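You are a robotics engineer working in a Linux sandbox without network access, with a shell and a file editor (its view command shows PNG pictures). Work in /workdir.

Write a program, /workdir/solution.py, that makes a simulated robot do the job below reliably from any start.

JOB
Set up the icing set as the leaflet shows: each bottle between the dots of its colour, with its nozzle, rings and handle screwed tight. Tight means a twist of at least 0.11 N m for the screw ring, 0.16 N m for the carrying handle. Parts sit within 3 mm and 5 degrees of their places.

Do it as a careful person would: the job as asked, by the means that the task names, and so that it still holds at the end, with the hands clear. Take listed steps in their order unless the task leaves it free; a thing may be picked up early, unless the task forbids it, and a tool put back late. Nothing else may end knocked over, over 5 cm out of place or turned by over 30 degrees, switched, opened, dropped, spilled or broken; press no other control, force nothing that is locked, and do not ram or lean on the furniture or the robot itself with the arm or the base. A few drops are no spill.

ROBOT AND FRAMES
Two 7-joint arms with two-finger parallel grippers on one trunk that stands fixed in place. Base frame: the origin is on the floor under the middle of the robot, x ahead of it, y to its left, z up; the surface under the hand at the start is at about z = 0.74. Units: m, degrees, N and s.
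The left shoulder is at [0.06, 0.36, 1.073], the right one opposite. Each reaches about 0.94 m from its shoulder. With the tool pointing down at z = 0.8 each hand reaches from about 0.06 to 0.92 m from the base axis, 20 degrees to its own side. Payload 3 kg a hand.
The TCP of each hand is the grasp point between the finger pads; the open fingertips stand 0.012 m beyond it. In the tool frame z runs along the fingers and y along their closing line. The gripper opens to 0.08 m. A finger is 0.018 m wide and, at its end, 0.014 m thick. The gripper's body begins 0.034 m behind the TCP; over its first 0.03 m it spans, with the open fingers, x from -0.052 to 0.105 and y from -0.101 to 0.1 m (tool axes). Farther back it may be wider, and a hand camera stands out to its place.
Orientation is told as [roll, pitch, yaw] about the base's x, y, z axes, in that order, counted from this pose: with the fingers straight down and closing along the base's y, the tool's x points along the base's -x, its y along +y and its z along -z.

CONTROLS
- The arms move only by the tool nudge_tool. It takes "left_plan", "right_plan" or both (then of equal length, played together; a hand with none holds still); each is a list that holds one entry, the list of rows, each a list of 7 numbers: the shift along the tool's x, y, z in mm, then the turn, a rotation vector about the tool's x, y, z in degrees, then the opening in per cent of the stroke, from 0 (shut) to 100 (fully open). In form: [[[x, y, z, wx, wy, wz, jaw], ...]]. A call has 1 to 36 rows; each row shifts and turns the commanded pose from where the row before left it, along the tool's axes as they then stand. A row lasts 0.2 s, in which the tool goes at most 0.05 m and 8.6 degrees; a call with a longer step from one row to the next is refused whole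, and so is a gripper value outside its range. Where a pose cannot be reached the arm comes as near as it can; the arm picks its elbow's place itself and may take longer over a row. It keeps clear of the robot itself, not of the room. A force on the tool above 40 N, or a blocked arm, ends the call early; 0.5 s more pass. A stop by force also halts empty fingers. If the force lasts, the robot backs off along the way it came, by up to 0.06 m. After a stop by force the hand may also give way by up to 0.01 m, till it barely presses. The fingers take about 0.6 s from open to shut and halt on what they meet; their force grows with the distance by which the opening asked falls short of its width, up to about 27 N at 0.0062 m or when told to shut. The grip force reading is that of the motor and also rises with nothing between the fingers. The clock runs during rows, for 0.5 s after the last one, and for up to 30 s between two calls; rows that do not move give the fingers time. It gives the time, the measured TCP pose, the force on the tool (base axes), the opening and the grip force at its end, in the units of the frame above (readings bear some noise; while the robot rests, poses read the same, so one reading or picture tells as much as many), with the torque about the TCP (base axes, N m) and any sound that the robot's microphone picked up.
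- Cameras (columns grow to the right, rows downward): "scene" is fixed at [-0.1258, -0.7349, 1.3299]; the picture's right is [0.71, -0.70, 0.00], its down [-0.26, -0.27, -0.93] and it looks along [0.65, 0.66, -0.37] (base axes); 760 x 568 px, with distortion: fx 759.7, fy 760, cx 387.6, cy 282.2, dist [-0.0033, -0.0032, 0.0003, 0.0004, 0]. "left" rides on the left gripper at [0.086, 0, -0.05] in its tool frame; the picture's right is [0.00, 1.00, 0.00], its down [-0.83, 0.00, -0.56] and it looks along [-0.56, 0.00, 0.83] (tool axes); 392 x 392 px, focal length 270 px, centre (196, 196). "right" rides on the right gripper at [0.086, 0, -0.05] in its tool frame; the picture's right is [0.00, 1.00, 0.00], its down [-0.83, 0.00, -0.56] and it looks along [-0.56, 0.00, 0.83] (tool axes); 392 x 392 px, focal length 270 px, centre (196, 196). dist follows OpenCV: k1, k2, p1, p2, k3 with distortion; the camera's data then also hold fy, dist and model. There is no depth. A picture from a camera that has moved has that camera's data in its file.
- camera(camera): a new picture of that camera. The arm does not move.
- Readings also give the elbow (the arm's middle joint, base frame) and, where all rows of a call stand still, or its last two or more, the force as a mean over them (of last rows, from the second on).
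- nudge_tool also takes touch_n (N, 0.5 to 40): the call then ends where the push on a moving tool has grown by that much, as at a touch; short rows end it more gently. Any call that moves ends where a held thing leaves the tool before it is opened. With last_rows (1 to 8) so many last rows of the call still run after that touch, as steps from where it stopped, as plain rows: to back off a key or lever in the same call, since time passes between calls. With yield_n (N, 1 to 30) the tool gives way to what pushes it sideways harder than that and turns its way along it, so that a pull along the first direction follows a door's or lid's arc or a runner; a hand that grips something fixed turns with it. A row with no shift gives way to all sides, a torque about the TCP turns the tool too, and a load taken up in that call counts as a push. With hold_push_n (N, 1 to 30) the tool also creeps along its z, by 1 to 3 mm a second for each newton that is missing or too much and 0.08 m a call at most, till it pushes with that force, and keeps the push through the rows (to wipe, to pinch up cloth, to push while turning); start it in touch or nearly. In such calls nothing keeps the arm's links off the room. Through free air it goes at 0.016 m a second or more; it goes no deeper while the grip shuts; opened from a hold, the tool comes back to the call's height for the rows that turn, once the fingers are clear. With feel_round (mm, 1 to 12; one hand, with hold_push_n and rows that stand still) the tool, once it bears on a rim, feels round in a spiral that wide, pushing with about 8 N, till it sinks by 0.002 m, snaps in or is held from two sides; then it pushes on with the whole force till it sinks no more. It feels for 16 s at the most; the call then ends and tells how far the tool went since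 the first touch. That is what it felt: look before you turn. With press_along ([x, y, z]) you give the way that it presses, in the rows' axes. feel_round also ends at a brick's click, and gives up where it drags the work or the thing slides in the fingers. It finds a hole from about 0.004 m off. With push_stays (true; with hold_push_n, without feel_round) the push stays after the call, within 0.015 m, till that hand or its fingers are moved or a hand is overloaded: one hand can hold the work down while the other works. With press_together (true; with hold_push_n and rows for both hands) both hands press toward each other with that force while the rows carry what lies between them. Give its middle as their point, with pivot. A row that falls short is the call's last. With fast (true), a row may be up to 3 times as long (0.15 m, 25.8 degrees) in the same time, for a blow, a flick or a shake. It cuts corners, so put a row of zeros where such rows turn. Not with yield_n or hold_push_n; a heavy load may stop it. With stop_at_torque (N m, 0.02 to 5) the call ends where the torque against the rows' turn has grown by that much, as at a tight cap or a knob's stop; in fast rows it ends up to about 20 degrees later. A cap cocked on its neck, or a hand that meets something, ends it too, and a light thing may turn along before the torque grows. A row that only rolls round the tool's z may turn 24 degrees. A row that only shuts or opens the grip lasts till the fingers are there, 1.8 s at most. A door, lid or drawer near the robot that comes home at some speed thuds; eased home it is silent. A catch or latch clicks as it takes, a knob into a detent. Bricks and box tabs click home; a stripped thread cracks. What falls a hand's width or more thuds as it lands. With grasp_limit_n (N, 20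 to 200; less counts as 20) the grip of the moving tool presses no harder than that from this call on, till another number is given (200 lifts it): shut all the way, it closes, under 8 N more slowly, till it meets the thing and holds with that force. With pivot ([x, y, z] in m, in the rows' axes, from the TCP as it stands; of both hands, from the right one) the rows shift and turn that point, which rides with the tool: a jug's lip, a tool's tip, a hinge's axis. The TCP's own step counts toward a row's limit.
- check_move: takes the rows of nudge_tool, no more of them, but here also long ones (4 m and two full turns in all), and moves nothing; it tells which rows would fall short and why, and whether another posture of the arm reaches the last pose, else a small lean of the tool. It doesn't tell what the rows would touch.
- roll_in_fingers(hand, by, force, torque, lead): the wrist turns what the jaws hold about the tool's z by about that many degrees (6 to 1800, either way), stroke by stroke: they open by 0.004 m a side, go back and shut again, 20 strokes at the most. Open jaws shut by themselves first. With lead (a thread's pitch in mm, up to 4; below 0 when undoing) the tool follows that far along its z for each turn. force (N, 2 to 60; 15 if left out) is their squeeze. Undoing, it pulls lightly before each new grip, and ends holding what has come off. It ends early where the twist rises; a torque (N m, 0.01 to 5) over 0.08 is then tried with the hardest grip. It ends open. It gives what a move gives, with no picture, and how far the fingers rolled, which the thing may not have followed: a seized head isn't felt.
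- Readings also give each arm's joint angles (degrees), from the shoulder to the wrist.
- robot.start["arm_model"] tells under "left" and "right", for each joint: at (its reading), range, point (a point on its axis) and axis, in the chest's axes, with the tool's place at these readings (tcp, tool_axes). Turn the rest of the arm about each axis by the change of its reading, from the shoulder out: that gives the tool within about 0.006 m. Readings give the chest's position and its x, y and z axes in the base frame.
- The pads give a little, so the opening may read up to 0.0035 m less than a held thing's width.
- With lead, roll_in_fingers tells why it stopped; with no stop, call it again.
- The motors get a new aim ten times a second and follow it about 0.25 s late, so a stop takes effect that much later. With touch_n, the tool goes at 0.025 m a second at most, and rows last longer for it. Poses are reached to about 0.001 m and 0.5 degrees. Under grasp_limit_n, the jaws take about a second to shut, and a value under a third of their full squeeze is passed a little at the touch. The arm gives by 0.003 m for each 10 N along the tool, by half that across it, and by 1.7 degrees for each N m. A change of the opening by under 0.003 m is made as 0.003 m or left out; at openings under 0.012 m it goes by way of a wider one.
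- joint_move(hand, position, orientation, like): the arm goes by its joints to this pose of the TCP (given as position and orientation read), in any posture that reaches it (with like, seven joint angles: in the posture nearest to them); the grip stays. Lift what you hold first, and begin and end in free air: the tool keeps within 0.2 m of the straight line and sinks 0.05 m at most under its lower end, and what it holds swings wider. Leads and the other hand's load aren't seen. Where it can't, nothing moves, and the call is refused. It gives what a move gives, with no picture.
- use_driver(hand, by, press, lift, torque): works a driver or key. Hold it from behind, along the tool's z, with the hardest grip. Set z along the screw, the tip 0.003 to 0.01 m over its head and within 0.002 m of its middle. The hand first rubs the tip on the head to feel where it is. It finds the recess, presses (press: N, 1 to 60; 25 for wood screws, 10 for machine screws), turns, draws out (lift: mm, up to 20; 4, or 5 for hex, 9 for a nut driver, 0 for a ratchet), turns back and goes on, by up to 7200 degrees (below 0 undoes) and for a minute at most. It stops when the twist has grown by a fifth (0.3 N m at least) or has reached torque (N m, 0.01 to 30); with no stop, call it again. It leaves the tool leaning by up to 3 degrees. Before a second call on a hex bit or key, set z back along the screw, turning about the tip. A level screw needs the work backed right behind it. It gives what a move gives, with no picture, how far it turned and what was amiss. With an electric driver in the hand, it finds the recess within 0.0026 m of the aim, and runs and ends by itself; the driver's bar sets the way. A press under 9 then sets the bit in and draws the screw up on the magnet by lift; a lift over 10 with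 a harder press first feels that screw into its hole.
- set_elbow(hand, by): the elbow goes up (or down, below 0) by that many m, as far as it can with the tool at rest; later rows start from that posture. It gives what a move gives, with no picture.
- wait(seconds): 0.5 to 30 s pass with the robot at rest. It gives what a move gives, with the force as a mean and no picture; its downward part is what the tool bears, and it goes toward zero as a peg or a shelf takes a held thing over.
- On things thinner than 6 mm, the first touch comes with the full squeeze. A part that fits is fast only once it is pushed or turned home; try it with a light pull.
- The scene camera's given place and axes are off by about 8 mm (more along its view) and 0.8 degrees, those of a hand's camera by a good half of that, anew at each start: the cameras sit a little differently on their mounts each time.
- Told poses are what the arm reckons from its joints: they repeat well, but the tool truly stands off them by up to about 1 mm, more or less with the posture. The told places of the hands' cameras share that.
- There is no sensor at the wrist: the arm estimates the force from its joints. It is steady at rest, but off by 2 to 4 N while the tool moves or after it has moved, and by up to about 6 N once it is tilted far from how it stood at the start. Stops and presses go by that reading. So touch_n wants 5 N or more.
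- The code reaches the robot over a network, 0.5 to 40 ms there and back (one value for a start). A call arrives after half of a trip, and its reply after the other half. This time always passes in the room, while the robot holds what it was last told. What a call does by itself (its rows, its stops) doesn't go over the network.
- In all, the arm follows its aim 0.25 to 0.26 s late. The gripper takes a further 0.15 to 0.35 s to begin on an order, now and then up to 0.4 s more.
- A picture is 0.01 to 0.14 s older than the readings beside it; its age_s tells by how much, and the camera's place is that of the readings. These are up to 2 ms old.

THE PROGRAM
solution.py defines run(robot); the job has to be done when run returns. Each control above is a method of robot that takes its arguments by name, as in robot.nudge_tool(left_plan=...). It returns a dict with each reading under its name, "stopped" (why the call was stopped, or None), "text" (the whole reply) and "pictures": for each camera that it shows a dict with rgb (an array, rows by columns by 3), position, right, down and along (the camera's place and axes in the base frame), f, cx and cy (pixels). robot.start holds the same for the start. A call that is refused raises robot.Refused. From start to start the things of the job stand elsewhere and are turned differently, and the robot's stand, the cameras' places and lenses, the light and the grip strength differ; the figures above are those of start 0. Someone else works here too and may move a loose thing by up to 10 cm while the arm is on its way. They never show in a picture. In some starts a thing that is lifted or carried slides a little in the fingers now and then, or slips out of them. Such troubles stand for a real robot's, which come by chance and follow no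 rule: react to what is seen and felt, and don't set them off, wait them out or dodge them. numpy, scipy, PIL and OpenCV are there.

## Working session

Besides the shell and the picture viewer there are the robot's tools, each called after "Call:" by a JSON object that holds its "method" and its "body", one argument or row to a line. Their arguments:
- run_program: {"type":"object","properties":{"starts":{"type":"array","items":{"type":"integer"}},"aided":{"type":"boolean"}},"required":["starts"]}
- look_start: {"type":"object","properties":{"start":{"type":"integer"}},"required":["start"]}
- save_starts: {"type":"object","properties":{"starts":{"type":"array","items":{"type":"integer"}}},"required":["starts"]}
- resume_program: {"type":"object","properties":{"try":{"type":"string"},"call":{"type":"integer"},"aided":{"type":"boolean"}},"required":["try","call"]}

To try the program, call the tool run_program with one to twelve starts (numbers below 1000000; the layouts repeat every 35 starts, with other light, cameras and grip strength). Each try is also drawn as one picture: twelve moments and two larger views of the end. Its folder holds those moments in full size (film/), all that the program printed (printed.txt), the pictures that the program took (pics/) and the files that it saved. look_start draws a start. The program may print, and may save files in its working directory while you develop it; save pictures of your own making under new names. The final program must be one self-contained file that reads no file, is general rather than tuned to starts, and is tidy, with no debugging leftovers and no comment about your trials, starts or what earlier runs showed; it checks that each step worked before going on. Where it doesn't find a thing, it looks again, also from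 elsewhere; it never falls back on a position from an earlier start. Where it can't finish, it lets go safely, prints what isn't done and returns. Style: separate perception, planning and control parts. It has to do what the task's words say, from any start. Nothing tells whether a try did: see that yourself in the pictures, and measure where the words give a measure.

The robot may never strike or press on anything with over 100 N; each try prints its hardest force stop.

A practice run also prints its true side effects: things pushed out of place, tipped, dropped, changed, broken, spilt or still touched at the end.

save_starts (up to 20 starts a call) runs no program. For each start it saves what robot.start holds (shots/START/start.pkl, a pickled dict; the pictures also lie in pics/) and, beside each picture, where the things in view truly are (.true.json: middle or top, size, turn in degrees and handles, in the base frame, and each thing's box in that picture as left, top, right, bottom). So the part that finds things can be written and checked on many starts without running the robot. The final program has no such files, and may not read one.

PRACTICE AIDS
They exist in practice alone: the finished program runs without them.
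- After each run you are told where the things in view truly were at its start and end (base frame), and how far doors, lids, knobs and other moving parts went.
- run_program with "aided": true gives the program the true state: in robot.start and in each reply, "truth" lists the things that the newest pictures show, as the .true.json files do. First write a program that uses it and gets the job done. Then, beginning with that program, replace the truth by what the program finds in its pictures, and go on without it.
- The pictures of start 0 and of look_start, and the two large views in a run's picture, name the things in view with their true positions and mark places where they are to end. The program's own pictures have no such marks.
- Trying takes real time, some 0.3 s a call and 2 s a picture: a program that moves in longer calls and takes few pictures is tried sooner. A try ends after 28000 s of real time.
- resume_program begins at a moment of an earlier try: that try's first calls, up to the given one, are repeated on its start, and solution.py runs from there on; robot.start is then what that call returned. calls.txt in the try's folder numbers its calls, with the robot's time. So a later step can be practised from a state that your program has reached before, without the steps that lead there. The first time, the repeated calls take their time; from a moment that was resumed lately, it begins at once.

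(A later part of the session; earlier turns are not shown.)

```bash
cd /workdir && cat src/p6_plan.py
```

```text
# ----------------------------------------------------------------------------------------------------------------
# Planning
# ----------------------------------------------------------------------------------------------------------------

def shoulder(side):
    return vec(0.06, 0.36 * SIDES[side], 1.073)


def parking_pose(side):
    return Pose(vec(0.34, 0.47 * SIDES[side], 1.08), TOOL_DOWN)


def posture(side, tool):
    """For an arm with its elbow up: distance from shoulder to wrist, and the angles of the last three joints.

    A tool that lies nearly in the arm's own plane may bend backward, past the line of the forearm.
    """
    base, z = shoulder(side), tool.axis
    flange = tool.p - 0.2068 * z
    hinge = unit(np.cross(UP, flange - base))
    for _ in range(3):
        line = flange - 0.088 * unit(np.cross(z, hinge)) - base
        stretch = np.linalg.norm(line)
        dip = np.arccos(np.clip((stretch ** 2 + 0.3928 ** 2 - 0.3266 ** 2) / (2 * stretch * 0.3928), -1, 1)) + 0.211
        across = unit(np.cross(UP, line))
        forearm = (np.cos(dip) * line + np.sin(dip) * np.cross(across, line)) / stretch
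        hinge = np.cross(forearm, z)
        bend, twist = np.degrees([np.arctan2(hinge @ across, forearm @ z), np.arcsin(across @ z)])
        if -90 < bend < 15 and abs(twist) < 10:
            hinge = across
        else:
            hinge, bend = unit(hinge), angle_between(forearm, z)
            twist = np.degrees(np.arctan2(np.cross(across, hinge) @ forearm, across @ hinge))
    roll = np.degrees(np.arctan2(hinge @ tool.R[:, 0], hinge @ tool.R[:, 1]))
    middle = 45 * SIDES[side]
    return stretch, twist, bend, middle + wrap(roll - middle)


def strain(side, tool):
    """How awkward a tool pose is for an arm; infinite where it is out of reach."""
    stretch, twist, bend, roll = posture(side, tool)
    twist, off_middle = abs(twist), abs(roll - 45 * SIDES[side])
    if not (0.2 < stretch < 0.712 and twist < 125 and (-22 if twist < 10 else 15) < bend < 155 and off_middle < 157):
        return np.inf
    return (2 * ramp(stretch, 0.685, 0.712) ** 2 + ramp(stretch, 0.33, 0.2) + ramp(off_middle, 110, 157)
            + 0.3 * off_middle / 160 + ramp(twist, 60, 125) + ramp(bend, 120, 155)
            + ramp(bend, 35, 15) * (0.3 + ramp(twist, 2, 12)) + ramp(bend, 0, -22)
            + 2 * ramp(tool.backed(0.2).p[0], 0.25, 0.15) * ramp(SIDES[side] * tool.backed(0.2).p[1], 0.1, -0.1))


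def gripper_blocks(opening):
    """The gripper as boxes (low corner, high corner) in the tool frame: fingertips, fingers, then the body."""
    fingers = [((-0.009, 0, -0.007), (0.009, 0.0145, 0.011)), ((-0.011, 0.008, -0.020), (0.011, 0.028, -0.007)),
               ((-0.014, 0.016, -0.034), (0.014, 0.042, -0.020))]
    blocks = [np.sort((np.array(f) + vec(0, opening / 2, 0)) * vec(1, side, 1), 0) for f in fingers for side in (-1, 1)]
    return np.array(blocks + [((-0.036, -0.101, -0.11), (0.036, 0.101, -0.034)),
                              ((-0.052, -0.05, -0.11), (0.107, 0.05, -0.034)),
                              ((-0.06, -0.06, -0.27), (0.06, 0.06, -0.11))])


def gripper_points(opening, step):
    return Shape([box(*block.T) for block in gripper_blocks(opening)], None, step=step).skin


class Obstacles:
    """All that one hand has to keep clear of, as points, with the table as a plane.

    The other hand is taken to be parked unless its pose is given.
    """

    HAND = gripper_points(0.05, 0.014)

    def __init__(self, scene, side, without=None, other_hand=None):
        clouds = [(other_hand or parking_pose(OTHER[side])) @ self.HAND]
        clouds += [pose @ shape.skin for shape, pose in scene.solids(without)]
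        clouds += [pose @ PEG.skin for pose in scene.on_rack(RACK_PEG, RACK_HEIGHT)]
        if scene.table is not None:
            for a, b in zip(scene.table, np.roll(scene.table, -1, 0)):
                if unit(b - a)[0] < -0.9 and a[1] > 0.5:
                    edge = np.linspace(a, b, int(np.linalg.norm(b - a) / 0.03) + 2) @ np.eye(2, 3)
                    clouds += [edge + z * UP for z in np.arange(TABLE, 1.25, 0.03)]
        self.points = np.vstack(clouds)

    def nearby(self, pose, blocks, reach=0.035):
        """The points round some boxes, in the boxes' frame."""
        local = (self.points - pose.p) @ pose.R
        return local[((local > blocks[:, 0].min(0) - reach) & (local < blocks[:, 1].max(0) + reach)).all(1)]

    def clearance(self, tool, opening, load=None, retreat=0.0):
        """The gap between the nearest obstacle and the gripper, swept back by retreat, or its load (part, grip).

        What lies wholly below the fingertips, as the surface under a part does, doesn't count against them.
        """
        blocks = gripper_blocks(opening)
        blocks[:, 0, 2] -= retreat
        lowest = (blocks * tool.R[2]).min(1).sum(1)
        over_table = tool.p[2] + lowest - TABLE
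        gap = min(over_table[2:].min() - 0.003, 1.0 if over_table[:2].min() > 0.0015 else 0.0)
        if gap > 0:
            local = self.nearby(tool, blocks)
            level = local[local @ tool.R[2] > lowest[:2].min() - 0.0012] if retreat else local
            gap = min(gap, block_distance(blocks[2:], local), block_distance(blocks[:2], level) + 0.002)
        if load is not None:
            shape, pose = load[0].shape, tool @ load[1]
            gap = min(gap, block_distance(shape.boxes, self.nearby(pose, shape.boxes)),
                      (pose @ shape.points)[:, 2].min() - TABLE)
        return gap


class Grasp:
    """A way to hold a part: how high on its axis, at what angle to it, how far short of it, and the jaws' widths."""

    def __init__(self, height, angle, width, opening, short=0.0):
        self.height, self.angle, self.width, self.opening, self.short = height, angle, width, opening, short
        self.key = height, angle, opening, short

    def risk(self, part):
        return (self.opening - self.width < 0.01) + 1.5 * ramp(self.short, 0.003, 0.009) + part.misses[self.key]

    def tool(self, pose, around):
        """The tool's pose for a part at pose, turned about the part's axis by around."""
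        held = Pose(self.height * UP, turn(UP, around) @ turn((0, 1, 0), self.angle) @ TOOL_DOWN)
        return pose @ held.backed(self.short)


def both_ways(*angles):
    return sorted({way * angle for angle in angles for way in (-1, 1)}, key=abs)


def grasps_for(part, pose):
    """The grasps that suit a part as it rests; for an upright part the first one is straight from above."""
    kind, upright = part.kind.name, is_upright(pose)
    if kind == "bottle":
        return ([Grasp(0.071, a, 0.0439, 0.057) for a in both_ways(0, 8, 16, 28, 40)]
                + [Grasp(h, a, 0.0439, 0.055, short) for short in (0, 0.012) for h in (0.066, 0.045, 0.022)
                   for a in both_ways(55, 68, 80, 90, 105, 125) if not upright])
    if kind == "nozzle":
        return ([Grasp(0.0235 + abs(a) * 0.00008, a, 0.0164, w) for w in (0.034, 0.025)
                 for a in both_ways(0, 7, 14, 21, 28)] if pose.axis[2] > 0.5 else
                [Grasp(0.003, a, 0.0225, 0.037, 0.004) for a in both_ways(106, 113, 121, 129, 136, 150, 165, 180)]
                + [Grasp(0.018, a, 0.0164, 0.028, short) for short in (0.0055, 0.009)
                   for a in both_ways(55, 70, 82, 94, 106, 120, 135)])
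    if kind == "handle":
        return ([Grasp(0.131, a, 0.0307, 0.05) for a in both_ways(0, 10, 20, 30, 45)]
                + [Grasp(h, a, width, width + 0.016, short) for short in (0.002, 0.006, 0.009)
                   for h, width in ((0.097, 0.009), (0.08, 0.009), (0.127, 0.0307), (0.06, 0.009))
                   for a in both_ways(63, 72, 81, 90, 99, 108) if not upright])
    if abs(pose.axis[2]) < 0.5:
        return [Grasp(0.007, a, 0.0332, 0.047, 0.002) for a in both_ways(50, 60, 70, 90, 110, 120, 130)]
    leans = both_ways(0, 8, 16, 24)
    return ([Grasp(0.015 + abs(a) * 0.0001, a, 0.0332, w) for w in (0.047, 0.040) for a in leans] if pose.axis[2] > 0 else
            [Grasp(0.0005 - abs(a) * 0.0001, 180 + a, 0.0332, w) for w in (0.047, 0.040) for a in leans])


def laid(shape, point, tilt, direction):
    """The pose in which a tilted shape touches a level surface, with its middle over a point of it."""
    R = turn(UP, direction) @ turn((0, 1, 0), tilt)
    pose = Pose(point - R @ shape.middle, R)
    return pose.shifted((point[2] - (pose @ shape.points)[:, 2].min()) * UP)


class Move:
    """A planned transfer: the hand, its grasp, the tool's poses for taking and placing, and the part's goal.

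    Where the goal lies in the air, onward is the other hand's move from there.
    """

    def __init__(self, cost, side, grasp, take, place, goal, onward=None):
        self.cost, self.side, self.grasp, self.take, self.place, self.goal = cost, side, grasp, take, place, goal
        self.onward = onward


class Planner:
    HOVER, DRAG_COST = 0.10, 12.0

    def __init__(self, scene):
        self.scene = scene

    def stance(self, side, part, pose, grasp, obstacles, budget=np.inf, most_lean=180):
        """The best way (cost, tool pose) within a budget in which a hand can hold a part at a pose and get away."""
        options = []
        for around in range(0, 360, 90 if part.kind.name == "bottle" else 10):
            tool = grasp.tool(pose, around)
            lean = angle_between(tool.axis, -UP)
            if lean <= most_lean and 0.03 * min(lean, 30) < budget:
                options.append((strain(side, tool) + 0.03 * min(lean, 30), tool))
        best = (budget, None)
        for cost, tool in sorted(options, key=lambda o: o[0]):
            if cost >= best[0] - 0.02:
                break
            cost += max(strain(side, tool.backed(self.HOVER)) - strain(side, tool), 0)
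            gap = obstacles.clearance(tool, grasp.opening, retreat=self.HOVER) if cost < best[0] else 0
            if gap > 0.002:
                best = min(best, (cost + 3 * ramp(gap, 0.014, 0.002) ** 2, tool), key=lambda b: b[0])
        return best

    def plan(self, part, goals, straight=False, start=None):
        """The best transfer of a part to one of some goals (cost, pose); straight keeps the tool on its axis."""
        start = start or part.pose
        best = Move(self.DRAG_COST, None, None, None, None, None)
        for side in sorted(SIDES, key=lambda s: np.linalg.norm(start.p - shoulder(s))):
            obstacles = Obstacles(self.scene, side, part)
            for grasp in grasps_for(part, start):
                if straight and grasp.angle:
                    continue
                taking, take = self.stance(side, part, start, grasp, obstacles, best.cost - grasp.risk(part), 45)
                for extra, goal in goals if take else ():
                    spent = grasp.risk(part) + taking + extra
                    placing, place = self.stance(side, part, goal, grasp, obstacles, best.cost - spent)
                    if place:
                        best = Move(spent + placing, side, grasp, take, place, goal)
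        return best if best.side else None

    def free_spots(self, part, count=3):
        """Bare places on the table that both hands reach well, as (cost, point), best first."""
        things = np.vstack([pose @ shape.skin[::3] for shape, pose in self.scene.solids(part)])
        spots = []
        for point in box(np.arange(0.40, 0.66, 0.02), np.arange(-0.16, 0.3, 0.02), (TABLE,)):
            room = np.linalg.norm((things - point)[:, :2], axis=1).min()
            if room > 0.04 and self.scene.on_table(point, 0.04):
                spots.append((2 * ramp(room, 0.13, 0.04) + 3 * np.linalg.norm(point[:2] - (0.48, 0.02)), point))
        chosen = []
        for cost, point in sorted(spots, key=lambda s: s[0]):
            if len(chosen) < count and all(np.linalg.norm(point - other) > 0.06 for _, other in chosen):
                chosen.append((cost, point))
        return chosen

    def landing(self, side, part, grasp):
        """The best way (cost, tool pose, goal) in which a hand can stand a part up on a bare place, or None."""
        obstacles = Obstacles(self.scene, side, part)
        options = [(extra, *self.stance(side, part, Pose(point), grasp, obstacles), Pose(point))
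                   for extra, point in self.free_spots(part)]
        return min(((extra + cost, tool, goal) for extra, cost, tool, goal in options if tool),
                   key=lambda o: o[0], default=None)

    def meeting(self, side, part, holds):
        """A pose in the air for a part that both hands hold; holds gives their tools' poses in the part's frame."""
        sides, options = (side, OTHER[side]), []
        for point in box((0.44, 0.52), (-0.1, 0.0, 0.1), (0.88, 0.93, 0.98, 1.04)):
            for direction, tilt, spin in box((70, 90, 110), (50, 70, 90), range(0, 360, 30)):
                pose = Pose(point, turn(UP, -SIDES[side] * direction) @ turn((0, 1, 0), tilt) @ turn(UP, spin))
                cost = 6 * (point[2] - 0.88)
                for hand, hold in zip(sides, holds):
                    cost += strain(hand, pose @ hold) if cost < 4 else np.inf
                options.append((cost, pose))
        obstacles = [Obstacles(self.scene, hand, part) for hand in sides]
        for cost, pose in sorted(options, key=lambda o: o[0]):
            if cost < 4 and all(strain(hand, (pose @ hold).backed(self.HOVER)) < 3
                                and room.clearance(pose @ hold, 0.05, retreat=self.HOVER) > 0.025
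                                for hand, hold, room in zip(sides, holds, obstacles)):
                return pose
        return None

    def plan_handover(self, part, start):
        """A transfer in which one hand holds a fallen part out, and the other takes it by its top and stands it up."""
        origin = Pose(0 * UP)
        top = grasps_for(part, origin)[0]
        top.opening = top.width + 0.011
        approach = gripper_blocks(top.opening) - np.array([self.HOVER * UP, 0 * UP])
        options = []
        for side in SIDES:
            obstacles = Obstacles(self.scene, side, part)
            for grasp in grasps_for(part, start):
                cost, take = self.stance(side, part, start, grasp, obstacles, 8.0, 45)
                for around in (90, 270) if take else ():
                    holds = grasp.tool(origin, 0), top.tool(origin, around)
                    giver = holds[1].inverse() @ holds[0] @ gripper_points(grasp.width, 0.005)
                    gaps = [block_distance(blocks, giver) for blocks in (approach, gripper_blocks(top.width))]
                    if min(gaps) > 0.0015:
                        options.append((cost + part.misses[grasp.key] + 2 * ramp(gaps[0], 0.008, 0.0015),
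                                        side, grasp, take, holds))
        for cost, side, grasp, take, holds in sorted(options, key=lambda o: o[0])[:6]:
            pose, landing = self.meeting(side, part, holds), self.landing(OTHER[side], part, top)
            if pose and landing:
                onward = Move(landing[0], OTHER[side], top, pose @ holds[1], *landing[1:])
                return Move(cost, side, grasp, take, pose @ holds[0], pose, onward)
        return None

    def plan_righting(self, part, start):
        """A transfer that stands a part up on a bare place; a ring on its edge is tipped onto either face."""
        kind, spots = part.kind.name, self.free_spots(part)
        if kind == "ring" and abs(start.axis[2]) < 0.5:
            goals = [(tilt / 70, laid(part.shape, spots[0][1], tilt, direction))
                     for tilt in (35, 145) for direction in range(0, 360, 45)]
        elif kind in ("ring", "nozzle") and start.axis[2] < 0.5:
            return self.plan_handover(part, start)
        else:
            goals = [(cost, Pose(point)) for cost, point in spots]
        return self.plan(part, goals, start=start)

    def plan_relay(self, part):
        """A transfer to a bare place: standing the part up there if it can, else laying it down handily."""
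        move = self.plan_righting(part, part.pose)
        if move and move.cost < 4 or part.pose.axis[2] > 0.5:
            return move
        tilt = min((rest[0] for rest in part.kind.rests), key=lambda t: abs(t - angle_between(part.pose.axis, UP)))
        for (_, point), direction in itertools.product(self.free_spots(part, 2), (180, 90, 270, 0)):
            goal = laid(part.shape, point, tilt, direction)
            first = self.plan(part, [(0, goal.shifted(0.004 * UP))])
            second = first and self.plan_righting(part, goal)
            if second and (move is None or max(first.cost, second.cost) < move.cost - 1):
                return first
        return move

    def plan_clearing(self, part, cost):
        """A loose neighbour that is worth moving aside, as a part could then be taken at well under some cost."""
        def cost_without(things):
            poses = [thing.pose for thing in things]
            for thing in things:
                thing.pose = None
            move = self.plan_relay(part) or self.plan_drag(part)
            for thing, pose in zip(things, poses):
                thing.pose = pose
            return move.cost if move else np.inf

        def distance(other):
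            return np.linalg.norm((other.pose @ other.shape.points - part.middle)[:, :2], axis=1).min()

        near = [other for other in self.scene.others(part)
                if not other.seated and distance(other) < 0.05 + other.shape.height and self.plan_relay(other)]
        if not near or cost_without(near) + 1.5 >= cost:
            return None
        return min(near, key=lambda other: (cost_without([other]), distance(other) - other.shape.height))

    def ways_out(self, part):
        """The level strokes that run a part into nothing, as (way then left to open ground, direction, length)."""
        things = np.vstack([pose @ shape.skin for shape, pose in self.scene.solids(part)])
        things = things[things[:, 2] > (part.pose @ part.shape.points)[:, 2].min() + 0.004]
        grid = table_grid(TABLE, 0.01, x=(0.26, 1.0))[..., :2]
        room, headroom = (KDTree(points[:, :2]).query(grid)[0] for points in (things, things[things[:, 2] > TABLE + 0.06]))
        inside = depth_inside(self.scene.table, grid.reshape(-1, 2)).reshape(room.shape)
        reach = np.min([np.linalg.norm(grid - shoulder(side)[:2], axis=2) for side in SIDES], 0)
        passable = (room > 0.012) & (headroom > 0.035) & (inside > 0.02)
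        reached, way = passable & (room > 0.045) & (headroom > 0.125) & (reach < 0.7) & (inside > 0.04), 0 * room
        for _ in range(50):
            way += 0.01 * ~reached
            reached = ndimage.binary_dilation(reached, mask=passable)

        def gap(shift):
            return block_distance(part.shape.boxes, part.pose.shifted(shift).inverse() @ things)

        least, options = min(gap(0 * UP), 0.002) - 0.001, []
        for direction in (heading(angle) for angle in range(0, 360, 15)):
            for length in itertools.takewhile(lambda length: gap(length * direction) > least, np.arange(1, 16) * 0.01):
                cell = np.linalg.norm(grid - (part.middle + length * direction)[:2], axis=2).argmin()
                if length > 0.025:
                    effort = 0.1 * length * (2 - abs(direction @ part.pose.axis))
                    options.append((way.flat[cell] + effort, direction, length))
        return sorted(options, key=lambda o: o[0])

    def plan_drag(self, part):
        """A stroke of the shut fingertips that brings a part that can't be grasped into the open.

        They press on its top and draw it. On the rack, which would slide along with it, they push it from behind.
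        """
        skin, tips = part.pose @ part.shape.skin, box((-0.009, 0.009), (-0.012, 0.012), (0.011,))
        top = vec(*part.middle[:2], skin[np.linalg.norm((skin - part.middle)[:, :2], axis=1) < 0.006, 2].max())
        pushed = self.scene.is_on_rack(part)
        at_start, on_way = ({side: Obstacles(self.scene, side, without) for side in SIDES}
                            for without in (None if pushed else part, part))

        def clear(side, tool, obstacles):
            return strain(side, tool) < np.inf and obstacles[side].clearance(tool, 0, retreat=self.HOVER) > 0.003

        @cache
        def stances(*point):
            options = []
            for side, lean, toward, yaw in itertools.product(SIDES, range(0, 49, 12), *[range(0, 360, 30)] * 2):
                R = turn(heading(toward), lean) @ turn(UP, yaw) @ TOOL_DOWN
                tool = Pose(point - R @ np.average(tips, 0, np.exp(-tips @ R[2] / 0.002)), R)
                if (lean or not toward) and clear(side, tool, at_start) and strain(side, tool.backed(self.HOVER)) < 4:
                    options.append((0.03 * lean + strain(side, tool), side, tool))
            return sorted(options, key=lambda o: o[0])[:40]

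        for way, direction, length in self.ways_out(part):
            run_up = pushed * (((top - skin) @ direction).max() + 0.026)
            first = vec(*top[:2], TABLE + RACK_HEIGHT + 0.003) - run_up * direction if pushed else top
            for _, side, tool in stances(*first):
                stroke = [tool.shifted(share * (run_up + length) * direction) for share in (1, 0.8, 0.6, 0.4, 0.2)]
                if all(clear(side, pose, on_way) for pose in stroke):
                    return Move(self.DRAG_COST + 30 * way, side, None, tool, stroke[0],
                                part.pose.shifted(length * direction))
        return None

    def close_viewpoints(self, side, part):
        """Two tool poses from which the hand's camera sees a part closely, unhidden and from different sides."""
        skin, centre, options = part.pose @ part.shape.skin[::7], part.pose @ part.shape.middle, []
        for swing, elevation in itertools.product(range(-100, 81, 30), (55, 72)):
            tool = self.viewpoint(side, centre, 0.17 + part.shape.radius, swing, elevation)
            if tool:
                eye = tool @ CAMERA_PLACE
                hidden = np.any([shape.hides(pose.inverse() @ eye, pose.inverse() @ skin)
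                                 for shape, pose in self.scene.solids(part)], 0).mean()
                options.append((3 * hidden + 3 * np.linalg.norm(eye - centre) + abs(swing) / 500, eye - centre, tool))
        pairs = [(a[0] + b[0] + ramp(angle_between(a[1], b[1]), 50, 10), [a[2], b[2]])
                 for a, b in itertools.combinations(options, 2)]
        return min(pairs, key=lambda pair: pair[0], default=(0, []))[1]

    def viewpoint(self, side, target, distance, swing=0, elevation=65):
        """A tool pose from which the hand's camera looks at a point, as near to the wish as is possible."""
        obstacles = Obstacles(self.scene, side)
        outward = bearing(target - shoulder(side))
        for easing in np.linspace(0, 1, 6):
            for farther in (0, 0.05, 0.1):
                direction = outward + SIDES[side] * swing * (1 - 0.5 * easing)
                steepness = elevation + (40 - elevation) * easing
                R = turn(UP, direction) @ turn((0, 1, 0), steepness + CAMERA_PITCH - 90) @ TOOL_DOWN
                along = R @ vec(-np.sin(np.radians(CAMERA_PITCH)), 0, np.cos(np.radians(CAMERA_PITCH)))
                tool = Pose(target - along * (distance + farther) - R @ CAMERA_PLACE, R)
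                if strain(side, tool) < 2 and obstacles.clearance(tool, STROKE) > 0.028:
                    return tool
        return None

    def route(self, side, start, end, opening, load, other_hand):
        """A path of poses from start to end that clears everything, going as low as that allows."""
        obstacles = Obstacles(self.scene, side, load and load[0], other_hand)
        at_start, at_end = (min(obstacles.clearance(pose, opening, load) - 0.003, 0.022) for pose in (start, end))
        low, top = sorted((start.p[2], end.p[2]))
        options = [[start, end]]
        for pull in (0, 0.12):
            for z in np.arange(top if pull else low + 0.02, max(top, 1.06) + 0.021, 0.02):
                lifted = [Pose(vec(*pose.p[:2], max(z, pose.p[2])), pose.R) for pose in (start, end)]
                via = [pose.shifted(vec(-pull, 0, 0)) for pose in lifted] if pull else []
                options.append([start, lifted[0], *via, lifted[1], end])
        best = (-np.inf, None)
        for corners in options:
            legs = [Leg(a, b, side) for a, b in zip(corners, corners[1:])]
            spare = np.inf
            for pose in (leg.at(t) for leg in legs for t in leg.samples()):
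                wanted = min([0.022] + [gap + 0.5 * np.linalg.norm((pose.p - ref.p)[:2])
                                        for gap, ref in ((at_start, start), (at_end, end))])
                spare = min(spare, obstacles.clearance(pose, opening, load) - wanted,
                            max(0.714, posture(side, start)[0]) - posture(side, pose)[0])
                if spare <= best[0]:
                    break
            if spare >= 0:
                return legs
            best = max(best, (spare, legs), key=lambda b: b[0])
        return best[1]


class Leg:
    """A straight stretch of a path. Given an arm's side, the tool turns the way round that its wrist allows."""

    def __init__(self, start, end, side=None):
        self.start, self.end = start, end
        self.leans = [turn_between(-UP, pose.axis) for pose in (start, end)]
        self.yaws = [bearing(-(Rotation.from_rotvec(-lean).as_matrix() @ pose.R)[:, 0])
                     for lean, pose in zip(self.leans, (start, end))]
        outward = [bearing(pose.backed(0.2).p - shoulder(side)) - posture(side, pose)[3] if side else 0
                   for pose in (start, end)]
        expected = outward[1] - outward[0]
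        self.yaws[1] = self.yaws[0] + expected + wrap(self.yaws[1] - self.yaws[0] - expected)
        self.length = np.linalg.norm(end.p - start.p)
        self.angle = max(self.at(t).gap(self.at(t + 0.1))[1] for t in (0, 0.45, 0.9)) * 10

    def at(self, t):
        lean = Rotation.from_rotvec((1 - t) * self.leans[0] + t * self.leans[1]).as_matrix()
        return Pose((1 - t) * self.start.p + t * self.end.p,
                    lean @ turn(UP, (1 - t) * self.yaws[0] + t * self.yaws[1]) @ TOOL_DOWN)

    def samples(self):
        return np.linspace(0, 1, int(max(self.length / 0.025, self.angle / 12)) + 2)[1:]

    def rows(self, step, turn_step):
        """Poses one row apart, easing in and out."""
        need = max(self.length / step, self.angle / turn_step)
        if need < 0.3:
            return [self.end] if self.length > 1e-5 or self.angle > 1e-3 else []
        count = np.arange(int(np.ceil(need + 1.4)))
        pace = np.minimum((np.minimum(count, count[::-1]) + 0.5) / 1.3, 1)
        return [self.at(t) for t in np.cumsum(pace) / pace.sum()]
```

```bash
cd /workdir && cat src/p5_find.py
```

```text
def find_table(views):
    """The outline of the blue table top, as a convex polygon."""
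    grid = table_grid(TABLE, 0.006, x=(0.2, 1.2), y=(-0.8, 0.9))
    blue = np.max([sample(view.shows("table"), view.project(grid)) * view.sees(view.project(grid))
                   for view in views], 0) > 0.7
    labels, _ = ndimage.label(ndimage.binary_opening(blue, iterations=3))
    cells = grid[labels == 1 + np.bincount(labels.ravel())[1:].argmax()][:, :2]
    return cells[hull(cells)]


def find_leaflet(views):
    """The middle of the leaflet's foot edge, with x pointing behind it: a pale strip with table before it."""
    step = 0.004
    grid = table_grid(TABLE, step, x=(0.45, 1.05))
    uvs = [view.project(grid) for view in views]
    table, pale = (np.max([sample(view.shows(c), uv) * view.sees(uv) for view, uv in zip(views, uvs)], 0)
                   for c in ("table", "white"))
    evidence = (pale * (1 - table) - table).astype(np.float32)
    cells = np.dstack([*np.mgrid[-64:65, -64:65] * step, np.zeros((129, 129))])
    best = (0.35, None)
    for direction in range(-44, 45, 2):
        behind, aside, _ = np.moveaxis(cells @ turn(UP, direction), 2, 0)
        board = (behind > 0) & (behind < 0.024) & (abs(aside) < LEAFLET_WIDTH / 2)
        around = (behind > -0.016) & (behind < 0.024) & (abs(aside) < LEAFLET_WIDTH / 2 + 0.03) & ~board
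        kernel = (board / board.sum() - around / around.sum()) / 2
        score = cv2.filter2D(evidence, -1, kernel.astype(np.float32), borderType=cv2.BORDER_CONSTANT)
        if score.max() > best[0]:
            best = (score.max(), Pose(grid.reshape(-1, 3)[score.argmax()], turn(UP, direction)))
    return best[1]


class Kind:
    """What a sort of part looks like and how it can come to rest.

    patch holds points of its coloured portion and size that portion's radius; rests holds, for each way of
    resting, the tilt, the height of the patch's middle and the headings that look different. Upright comes first.
    spins holds the turns about its own axis that look different.
    """

    def __init__(self, name, shape, patch, size, rests, spins=(0,)):
        self.name, self.shape, self.patch, self.size, self.rests, self.spins = name, shape, patch, size, rests, spins
        self.middle = vec(0, 0, patch[:, 2].mean())

    def resting(self, middle, tilt, direction):
        R = turn(UP, direction) @ turn((0, 1, 0), tilt)
        return Pose(middle - R @ self.middle, R)


KINDS = {kind.name: kind for kind in (
    Kind("bottle", BOTTLE, box((-0.014, 0, 0.014), (-0.014, 0, 0.014), (0.05, 0.06, 0.07)), 0.022,
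         [(0, 0.06, range(0, 90, 10)), (90, 0.022, range(0, 360, 10))], (0, 30, 60)),
    Kind("ring", RING, circle(0.0145, 0.0077, 12), 0.016,
         [(0, 0.0077, (0,)), (180, 0.0077, (0,)), (90, 0.0164, range(0, 360, 15))]),
    Kind("nozzle", NOZZLE, np.vstack([circle(0.004, z, 6) for z in (0.012, 0.018, 0.024)]), 0.010,
         [(0, 0.018, (0,)), (106, 0.009, range(0, 360, 15))]),
    Kind("handle", HANDLE, np.vstack([circle(0.009, z, 8) for z in (0.122, 0.128, 0.134)]), 0.015,
         [(0, 0.128, (0,))] + [(tilt, 0.016, range(0, 360, 6)) for tilt in (87.5, 94, 81)]),
    Kind("rack", RACK, box(np.linspace(-0.1, 0.1, 9), (-0.02, 0.02), (RACK_HEIGHT,)), 0.09,
         [(0, RACK_HEIGHT, range(0, 180, 4))]))}


def agreement(views, cues, points):
    """The summed and the number of the views' cues at some points; a cue is a picture with NaN where it says nothing."""
    values = np.array([sample(cue, view.project(points)) for view, cue in zip(views, cues)])
    return np.nansum(values, 0), np.isfinite(values).sum(0)


def level_spots(views, cues, z, size):
    """The places at one height where the views' cues agree on a patch of some size, best first."""
    step = 0.003
    grid = table_grid(z, step)
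    total, count = agreement(views, cues, grid)
    agreed = (total / np.maximum(count, 1)) ** 2
    n = int(size / step) + 1
    radius = np.hypot(*np.mgrid[-2 * n:2 * n + 1, -2 * n:2 * n + 1]) * step / size
    inner, share = masked_mean(agreed, count > 0, radius <= 1)
    outer, _ = masked_mean(agreed, count > 0, (radius > 1.4) & (radius < 2))
    score = cv2.GaussianBlur((inner - 0.8 * outer) * ramp(share, 0.2, 0.6), (0, 0), 1.0)
    peaks = (score == ndimage.maximum_filter(score, 2 * n + 1)) & (score > 0.05)
    return grid[peaks][np.argsort(-score[peaks])]


def space_spots(views, cues, near, size):
    """The places in the space round a point where the views' cues agree on a patch of some size, best first."""
    step = size / 4
    span = np.arange(-0.2, 0.2, step)
    grid = np.stack(np.meshgrid(near[0] + span, near[1] + span, TABLE + np.arange(0, 0.19, step)), -1)
    total, count = agreement(views, cues, grid)
    agreed = (total / np.maximum(count, 2)) ** 2
    inner, outer = (ndimage.gaussian_filter(agreed, blur, mode="constant") for blur in (2, 6))
    score = inner - 0.8 * outer
    peaks = (score == ndimage.maximum_filter(score, 9)) & (score > 0.04)
    return grid[peaks][np.argsort(-score[peaks])]


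def best_shift(shape, pose, views, shifts, coarseness=0):
    """Of some shifts, the one at which a shape's outline runs best along the pictures' edges, as (score, pose)."""
    total, count = np.zeros(len(shifts)), 30
    for view in views:
        points, normals = shape.outline(pose, view, 3.0 + coarseness)
        keep = view.in_sight(pose @ points)
        if keep.any():
            nx, ny = normals[keep].T
            grain = view.sample_shifted(view.grains[coarseness], pose @ points[keep], shifts)
            total += grain.reshape(len(shifts), -1) @ np.float32(np.c_[nx * nx - ny * ny, 2 * nx * ny]).ravel()
            count += keep.sum()
    return total.max() / count, pose.shifted(shifts[total.argmax()])


def slide_outline(shape, pose, views, reach):
    """Slides a shape level with the table to where it suits the pictures best."""
    step = max(1.2 * min(view.pixel_size(pose.p) for view in views), reach / 12)
    offsets = np.arange(-(reach // step), reach // step + 1) * step
    return best_shift(shape, pose, views, box(offsets, offsets, (0,)))


def float_outline(shape, pose, views, reach, coarseness):
    """Shifts a shape above the table to where it suits the pictures best, and farthest along their lines of sight."""
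    rays = np.array([unit(pose @ shape.middle - view.camera.p) for view in views])
    firmness, axes = np.linalg.eigh(1.05 * np.eye(3) - rays.T @ rays / len(rays))
    offsets = np.linspace(-reach, reach, 11)
    shifts = box(offsets, offsets, offsets) / np.sqrt(firmness) @ axes.T
    shifts = shifts[shifts[:, 2] > TABLE - 0.003 - (pose @ shape.points)[:, 2].min()]
    return best_shift(shape, pose, views, shifts, coarseness) if len(shifts) else (-1.0, pose)


def tumble(kind, spot, views):
    """The few poses, of any attitude, in which a part with its coloured patch near a spot suits the pictures best."""
    def ranked(poses, reach, coarseness, count):
        floated = [float_outline(kind.shape, pose, views, reach, coarseness) for pose in poses]
        return [pose for _, pose in sorted(floated, key=lambda f: -f[0])[:count]]

    def nudged(pose, step):
        for angles in box((-step, 0, step), (-step, 0, step), (-2 * step, 0, 2 * step) if kind.spins[1:] else (0,)):
            R = Rotation.from_rotvec(angles, degrees=True).as_matrix()
            yield pose @ Pose(kind.middle - R @ kind.middle, R)

    poses = [kind.resting(spot, tilt, direction) @ Pose(0 * UP, turn(UP, spin))
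             for tilt in range(0, 181, 15) for spin in kind.spins
             for direction in np.linspace(0, 360, int(24 * np.sin(np.radians(tilt))) + 1, endpoint=False)]
    poses = ranked(poses, kind.size, 2, 8)
    poses += ranked([pose @ Pose(2 * kind.shape.middle, turn((0, 1, 0), 180)) for pose in poses[:4]], kind.size, 2, 4)
    for step, reach, coarseness, count in ((7.5, kind.size / 2.5, 1, 6), (3.7, kind.size / 6, 0, 4)):
        poses = ranked([ranked(nudged(pose, step), reach, coarseness, 1)[0] for pose in poses], reach, coarseness, count)
    return poses


def is_upright(pose):
    return pose.axis[2] > 0.97


def share_in_sight(shape, pose, view, blockers=()):
    return view.in_sight(pose @ shape.skin[::7], blockers).mean()


def best_views(shape, pose, views, blockers, count=3):
    """The few views that show a thing at a pose most fully and closely."""
    rated = [(share_in_sight(shape, pose, view, blockers), view) for view in views]
    rated.sort(key=lambda r: -r[0] ** 3 / r[1].pixel_size(pose.p))
    return [view for share, view in rated if share > 0.2][:count]


def fit_held(part, grip, view):
    """Fits a part in the fingers, allowing for a slide downward or along the fingers."""
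    guess = view.tool @ grip
    sag = unit(-UP + view.tool.R[:, 1] * view.tool.R[2, 1])
    fits = [fit_outline(part.shape, guess.shifted(sag * slide), [view], vec(0.001, 0.0006, 0.0015, 0.4, 1.5, 0.7),
                        7.0, view.tool.p, view.tool.R, held=True) for slide in (0, 0.004, 0.008, -0.004)]
    return max(zip(fits, (0.03, 0, 0, -0.03)), key=lambda f: f[0].support + f[1])[0]


class Part:
    """One loose thing.

    pose is None while its place is unknown, and last_seen then tells where to look first; seated is set once it
    is in its place in the set; close_views holds the pictures in which a fallen part was measured; misses counts
    the grasps that failed on it.
    """

    def __init__(self, kind, colour):
        self.kind, self.shape, self.colour = KINDS[kind], KINDS[kind].shape, colour
        self.name = f"{colour} {kind}" if kind in ("bottle", "nozzle") else kind
        self.pose, self.last_seen, self.seated = None, None, False
        self.close_views, self.misses = [], Counter()

    @property
    def middle(self):
        return self.pose @ self.kind.middle

    def lose(self):
        self.last_seen = self.middle if self.pose else self.last_seen
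        self.pose, self.seated, self.close_views = None, False, []


class Scene:
    """Where everything is believed to be."""

    HINTED, SEEN, FOUND, CERTAIN, BEYOND_DOUBT = 0.33, 0.45, 0.5, 0.76, 0.88

    def __init__(self):
        self.caddy = self.leaflet = self.table = None
        self.rack, self.handle = Part("rack", "wood"), Part("handle", "chocolate")
        self.bottles = {colour: Part("bottle", colour) for colour in COLOURS}
        self.nozzles = {colour: Part("nozzle", NOZZLE_FOR[colour]) for colour in COLOURS}
        self.rings = [Part("ring", "white") for _ in COLOURS]
        self.parts = [*self.bottles.values(), self.handle, *self.rings, *self.nozzles.values()]

    def others(self, part):
        return [other for other in self.parts if other is not part and other.pose is not None]

    def solids(self, without=None):
        """All known things but one, as (shape, pose) pairs."""
        things = [(part.shape, part.pose) for part in self.parts + [self.rack] if part is not without]
        things += [(shape, pose) for shape, pose in ((CADDY, self.caddy), (LEAFLET, self.leaflet)) if shape is not without]
        return [(shape, pose) for shape, pose in things if pose is not None]

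    def on_rack(self, along, height):
        """The two places that a point of the rack may have, as the rack may stand either way round."""
        return [Pose(self.rack.pose @ vec(way * along, 0, height)) for way in (1, -1) if self.rack.pose]

    def pocket(self, colour):
        return self.caddy @ POCKETS[COLOURS.index(colour)]

    def on_neck(self, colour, height):
        return Pose(self.bottles[colour].pose @ (height * UP))

    def on_stud(self, height):
        return Pose(self.caddy @ ((CADDY_HEIGHT + height) * UP))

    def on_table(self, point, margin=0.0):
        behind, aside, _ = self.leaflet.inverse() @ point
        hidden = behind > -margin and abs(aside) < LEAFLET_WIDTH / 2 + margin
        return not hidden and depth_inside(self.table, point[None, :2])[0] > margin

    def floor_under(self, point):
        """The height above the table of the surface that a thing at this point would rest on."""
        if np.linalg.norm((point - self.caddy.p)[:2]) < CADDY_RADIUS:
            return CADDY_HEIGHT
        if self.rack.pose is not None and (np.abs(self.rack.pose.inverse() @ point) < (0.110, 0.028, 1)).all():
            return RACK_HEIGHT
        return 0.0

    def is_on_rack(self, part):
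        return self.floor_under(part.pose @ part.shape.middle) == RACK_HEIGHT

    def sockets(self, part):
        """The poses in which the rack, the caddy or a bottle holds a part."""
        necks = [colour for colour, bottle in self.bottles.items() if bottle.seated]
        return {"rack": [],
                "bottle": [self.pocket(colour) for colour in COLOURS],
                "ring": [self.on_neck(colour, height) for colour in necks for height in (RING_START, RING_SEAT)],
                "nozzle": [hole for along in RACK_HOLES for hole in self.on_rack(along, RACK_HEIGHT - SPIGOT)]
                + [self.on_neck(colour, NECK_TOP - SPIGOT) for colour in necks],
                "handle": self.on_rack(RACK_PEG, RACK_HEIGHT) + [self.on_stud(HANDLE_START), self.on_stud(0)]
                }[part.kind.name]

    def refit(self, part, pose, views, height_slack=0.0007):
        """Fits a part near a pose; the support counts for less the less of it shows."""
        blockers = self.solids(part)
        views = best_views(part.shape, pose, views, blockers)
        if not views:
            return Fit(pose, 0.0, 0.0)
        reach = np.clip(0.003 / min(view.pixel_size(pose.p) for view in views), 3, 7)
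        fit_from = partial(fit_outline, part.shape, views=views, reach=reach, blockers=blockers)
        if abs(pose.axis[2]) > 0.995:
            fit = fit_from(pose, spread=vec(0.003, 0.003, height_slack, 0.3, 0.3, 5))
        else:
            axes, roll = turn(UP, bearing(pose.axis)), 0.1 if abs(pose.axis[2]) < 0.1 else 4
            fit = fit_from(pose, spread=vec(0.003, 0.003, 0.004, roll, 4, 5), axes=axes)
            lowest = min(fit.pose @ part.shape.points, key=lambda point: point[2])
            if lowest[2] < TABLE - 0.001:
                rise = (TABLE - lowest[2]) * UP
                fit = fit_from(fit.pose.shifted(rise), spread=vec(0.003, 0.003, 0.0004, roll, 1, 5), axes=axes,
                               pivot=lowest + rise)
        fit.support *= ramp(fit.seen, 0.1, 0.35)
        return fit

    def measure(self, part, pose, views, height_slack=0.0007):
        """Fits a part that may stand a few millimetres off a pose."""
        seeing = best_views(part.shape, pose, views, self.solids(part))
        starts = [pose, slide_outline(part.shape, pose, seeing, 0.005)[1]] if seeing else [pose]
        return max((self.refit(part, start, views, height_slack) for start in starts), key=lambda fit: fit.support)

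    def strange_edges(self, part, view):
        """A cue to parts without a telling colour: how thick the edges lie that no known thing accounts for."""
        unknown = view.free.copy()
        holes = [hole @ circle(0.009, 0) for along in RACK_HOLES for hole in self.on_rack(along, RACK_HEIGHT)]
        bodies = holes + [peg @ PEG.points for peg in self.on_rack(RACK_PEG, RACK_HEIGHT)]
        for shape, pose in self.solids(part):
            if shape is RACK or shape is CADDY:
                bodies += [point[None] for point in pose @ shape.outline(pose, view, 1.0)[0]]
                bodies += [pose @ body for body in shape.bodies[1:]]
            else:
                bodies += [pose @ body for body in shape.bodies]
        for body in bodies:
            uv = view.project(body)
            polygon = np.round(uv[hull(uv)]).astype(np.int32)
            cv2.fillConvexPoly(unknown, polygon, 0)
            cv2.polylines(unknown, [np.vstack([polygon, polygon])], True, 0, 5)
        edges, share = (cv2.GaussianBlur(np.float32(image), (0, 0), 3) for image in (view.edges * unknown, unknown))
        return np.float32(np.where((share > 0.25) & (view.free > 0), ramp(edges / (share + 0.2), 0.08, 0.35), np.nan))

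    def cue_sets(self, part, views, fallen):
        """The cues to a part in some views: its colour, and for a fallen pale one strange edges as well."""
        sets = [[np.where(view.free, view.shows(part.colour), np.float32(np.nan)) for view in views]]
        if fallen and part.colour in ("silver", "white"):
            sets.insert(0, [self.strange_edges(part, view) for view in views])
        return sets

    def is_possible(self, part, pose, views, near):
        """Whether a part at a pose would be on the table, near where it is sought, and in sight."""
        point, blockers = pose @ part.kind.middle, self.solids(part)
        return (self.on_table(point, -0.05 * (point[2] > TABLE + 0.025) * (near is not None))
                and (near is None or np.linalg.norm((point - near)[:2]) < 0.2)
                and any(view.in_sight(pose @ part.kind.patch, blockers).mean() > 0.4 for view in views))

    def clashes(self, part, pose):
        """Whether a part at a pose would pass through another thing, other than by standing in a socket."""
        skin = pose @ part.shape.skin[::3]
        return (all(np.linalg.norm(socket.p - pose.p) > part.kind.size for socket in self.sockets(part))
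                and any(shape.encloses(other.inverse() @ skin).mean() > 0.1 for shape, other in self.solids(part)
                        if np.linalg.norm(other @ shape.middle - skin[0]) < shape.radius + 2 * part.shape.radius))

    def is_borne(self, part, pose):
        """Whether a part at a pose touches the table or another thing."""
        things = np.vstack([other @ shape.skin for shape, other in self.solids(part)])
        return ((pose @ part.shape.points)[:, 2].min() < TABLE + 0.005
                or block_distance(part.shape.boxes, pose.inverse() @ things) < 0.006)

    def cue_share(self, part, pose, views, cues):
        patch, blockers = pose @ part.kind.patch, self.solids(part)
        values = np.concatenate([sample(cue, view.project(patch))[view.in_sight(patch, blockers)]
                                 for view, cue in zip(views, cues)])
        return np.nansum(values) / max(np.isfinite(values).sum(), 1)

    def slid(self, part, trials, views, reach):
        """The best few poses when each trial, a list of poses at one place, is slid to suit the pictures."""
        slid = []
        for poses in trials:
            seeing = best_views(part.shape, poses[0], views, self.solids(part))
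            if seeing:
                slid.append(max((slide_outline(part.shape, pose, seeing, reach) for pose in poses), key=lambda s: s[0]))
        return [pose for _, pose in sorted(slid, key=lambda s: -s[0])[:6]]

    def rested(self, part, views, cues, near, floor, rest):
        """Poses in which a part may rest in one way on one floor, at the places that some cues point to."""
        (tilt, height, directions), trials = rest, []
        for spot in level_spots(views, cues, TABLE + floor + height, part.kind.size)[:40]:
            poses = [part.kind.resting(spot, tilt, direction) for direction in directions]
            if (len(trials) < max(4, 12 // len(poses)) and self.is_possible(part, poses[0], views, near)
                    and (part is self.rack or any(self.floor_under(spot + d) == floor for d in circle(0.012, 0, 6)))):
                trials.append(poses)
        return self.slid(part, trials, views, min(0.6 * part.kind.size + 0.002, 0.02))

    def tumbled(self, part, views, cues, near):
        """Yields, for each place that some cues point to, the poses of any attitude that a part may have there."""
        for spot in space_spots(views, cues, near, part.kind.size):
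            pose = Pose(spot - part.kind.middle)
            if self.is_possible(part, pose, views, near):
                yield tumble(part.kind, spot, best_views(part.shape, pose, views, self.solids(part)) or views)

    def candidates(self, part, views, near=None):
        """Fits of a part in some views, best first. Odd ways of resting are tried only if the usual ones fail."""
        def consider(poses, bonus=0.0):
            for fit in (self.refit(part, pose, views) for pose in poses):
                share = max(self.cue_share(part, fit.pose, views, cues) for cues in cue_sets)
                witnesses = len(best_views(part.shape, fit.pose, views, self.solids(part)))
                fit.support = (fit.support + bonus) * ramp(share, 0.03, 0.3) * (0.75 if fallen and witnesses < 2 else 1)
                if self.is_possible(part, fit.pose, views, near) and not (
                        fallen and (self.clashes(part, fit.pose) or not self.is_borne(part, fit.pose))):
                    fits.append(fit)

        def best():
            return max([fit.support for fit in fits], default=0)

        fits, fallen = [], near is not None and len(views) > 1 and part is not self.rack
        cue_sets, enough = self.cue_sets(part, views, fallen), self.BEYOND_DOUBT if fallen else self.CERTAIN
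        known = [[pose] for pose in self.sockets(part) + [part.pose] if pose and self.is_possible(part, pose, views, near)]
        consider(self.slid(part, known, views, 0.004), 0.0 if fallen else 0.05)
        floors = (0.0,) if part is self.rack else (0.0, RACK_HEIGHT, CADDY_HEIGHT)
        for floor, cues in itertools.product(floors, cue_sets):
            for rest in part.kind.rests if best() < enough else ():
                consider(self.rested(part, views, cues, near, floor, rest))
                if part.kind.name != "ring" and best() > enough:
                    break
        patches = self.tumbled(part, views, cue_sets[0], near)
        for _ in range(2 * fallen):
            if best() < self.CERTAIN:
                consider(next(patches, []), -0.04)
        return sorted(fits, key=lambda fit: -fit.support)

    def find(self, part, views, near=None, least=FOUND):
        """Searches some views for a part and notes its pose if it is there."""
        fits = self.candidates(part, views, near) if views else []
        if fits and fits[0].support > least:
            part.pose = fits[0].pose
            return True
        return False

    def confirm(self, part, views):
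        """Measures a part anew where it is believed to be; False if it isn't seen there."""
        fit = self.measure(part, part.pose, views)
        if fit.support > self.SEEN:
            part.pose = fit.pose
        return fit.support > self.SEEN

    def confirm_caddy(self, views):
        """Measures the caddy anew where it is believed to be; False if it isn't seen there."""
        fit = max((fit_outline(CADDY, start, views, vec(0.002, 0.002, 0.0007, 0.05, 0.05, 0.5), 5.0,
                               blockers=self.solids(CADDY))
                   for start in (self.caddy, slide_outline(CADDY, self.caddy, views, 0.005)[1])),
                  key=lambda fit: fit.support)
        if fit.support > self.SEEN and fit.seen > 0.15:
            self.move_caddy(fit.pose)
            return True
        return False

    def move_caddy(self, pose):
        """Notes a new placement of the caddy, which takes along all that is seated on it."""
        for part in self.parts:
            if part.seated:
                part.pose = pose @ self.caddy.inverse() @ part.pose
        self.caddy = pose

    def update(self, views, without=None):
        """Brings up to date the loose things that some views show well. Returns whether any of them has moved."""
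        moved = False
        for part in [self.rack] + self.parts:
            if part is without or part.pose is None or part.seated:
                continue
            blockers = self.solids(part)
            if any(view.pixel_size(part.middle) < 0.0016 and share_in_sight(part.shape, part.pose, view) > 0.95
                   and view.in_sight(part.pose @ part.kind.patch, blockers).mean() > 0.8 for view in views):
                if self.measure(part, part.pose, views).support < self.SEEN:
                    moved, part.close_views = True, []
                    if not self.find(part, views, part.middle, 0.65) and len(views) > 1 and part is not self.rack:
                        part.lose()
        return moved

    def sightings(self, part, views, near):
        """Fits of a lost part in some views, made anew if the views show that its neighbours have moved."""
        fits = self.candidates(part, views, near)
        part.pose = fits[0].pose if fits and fits[0].support > self.FOUND else None
        moved, part.pose = self.update(views, part), None
        return self.candidates(part, views, near) if moved else fits

    def read(self, views):
        """Finds the rack and every loose part, or at least a hint of where it may be."""
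        for part in [self.rack] + self.parts:
            for fit in self.candidates(part, views)[:1]:
                part.pose = fit.pose if fit.support > self.HINTED else None
                if fit.support < self.FOUND and part is not self.rack:
                    part.lose()
```

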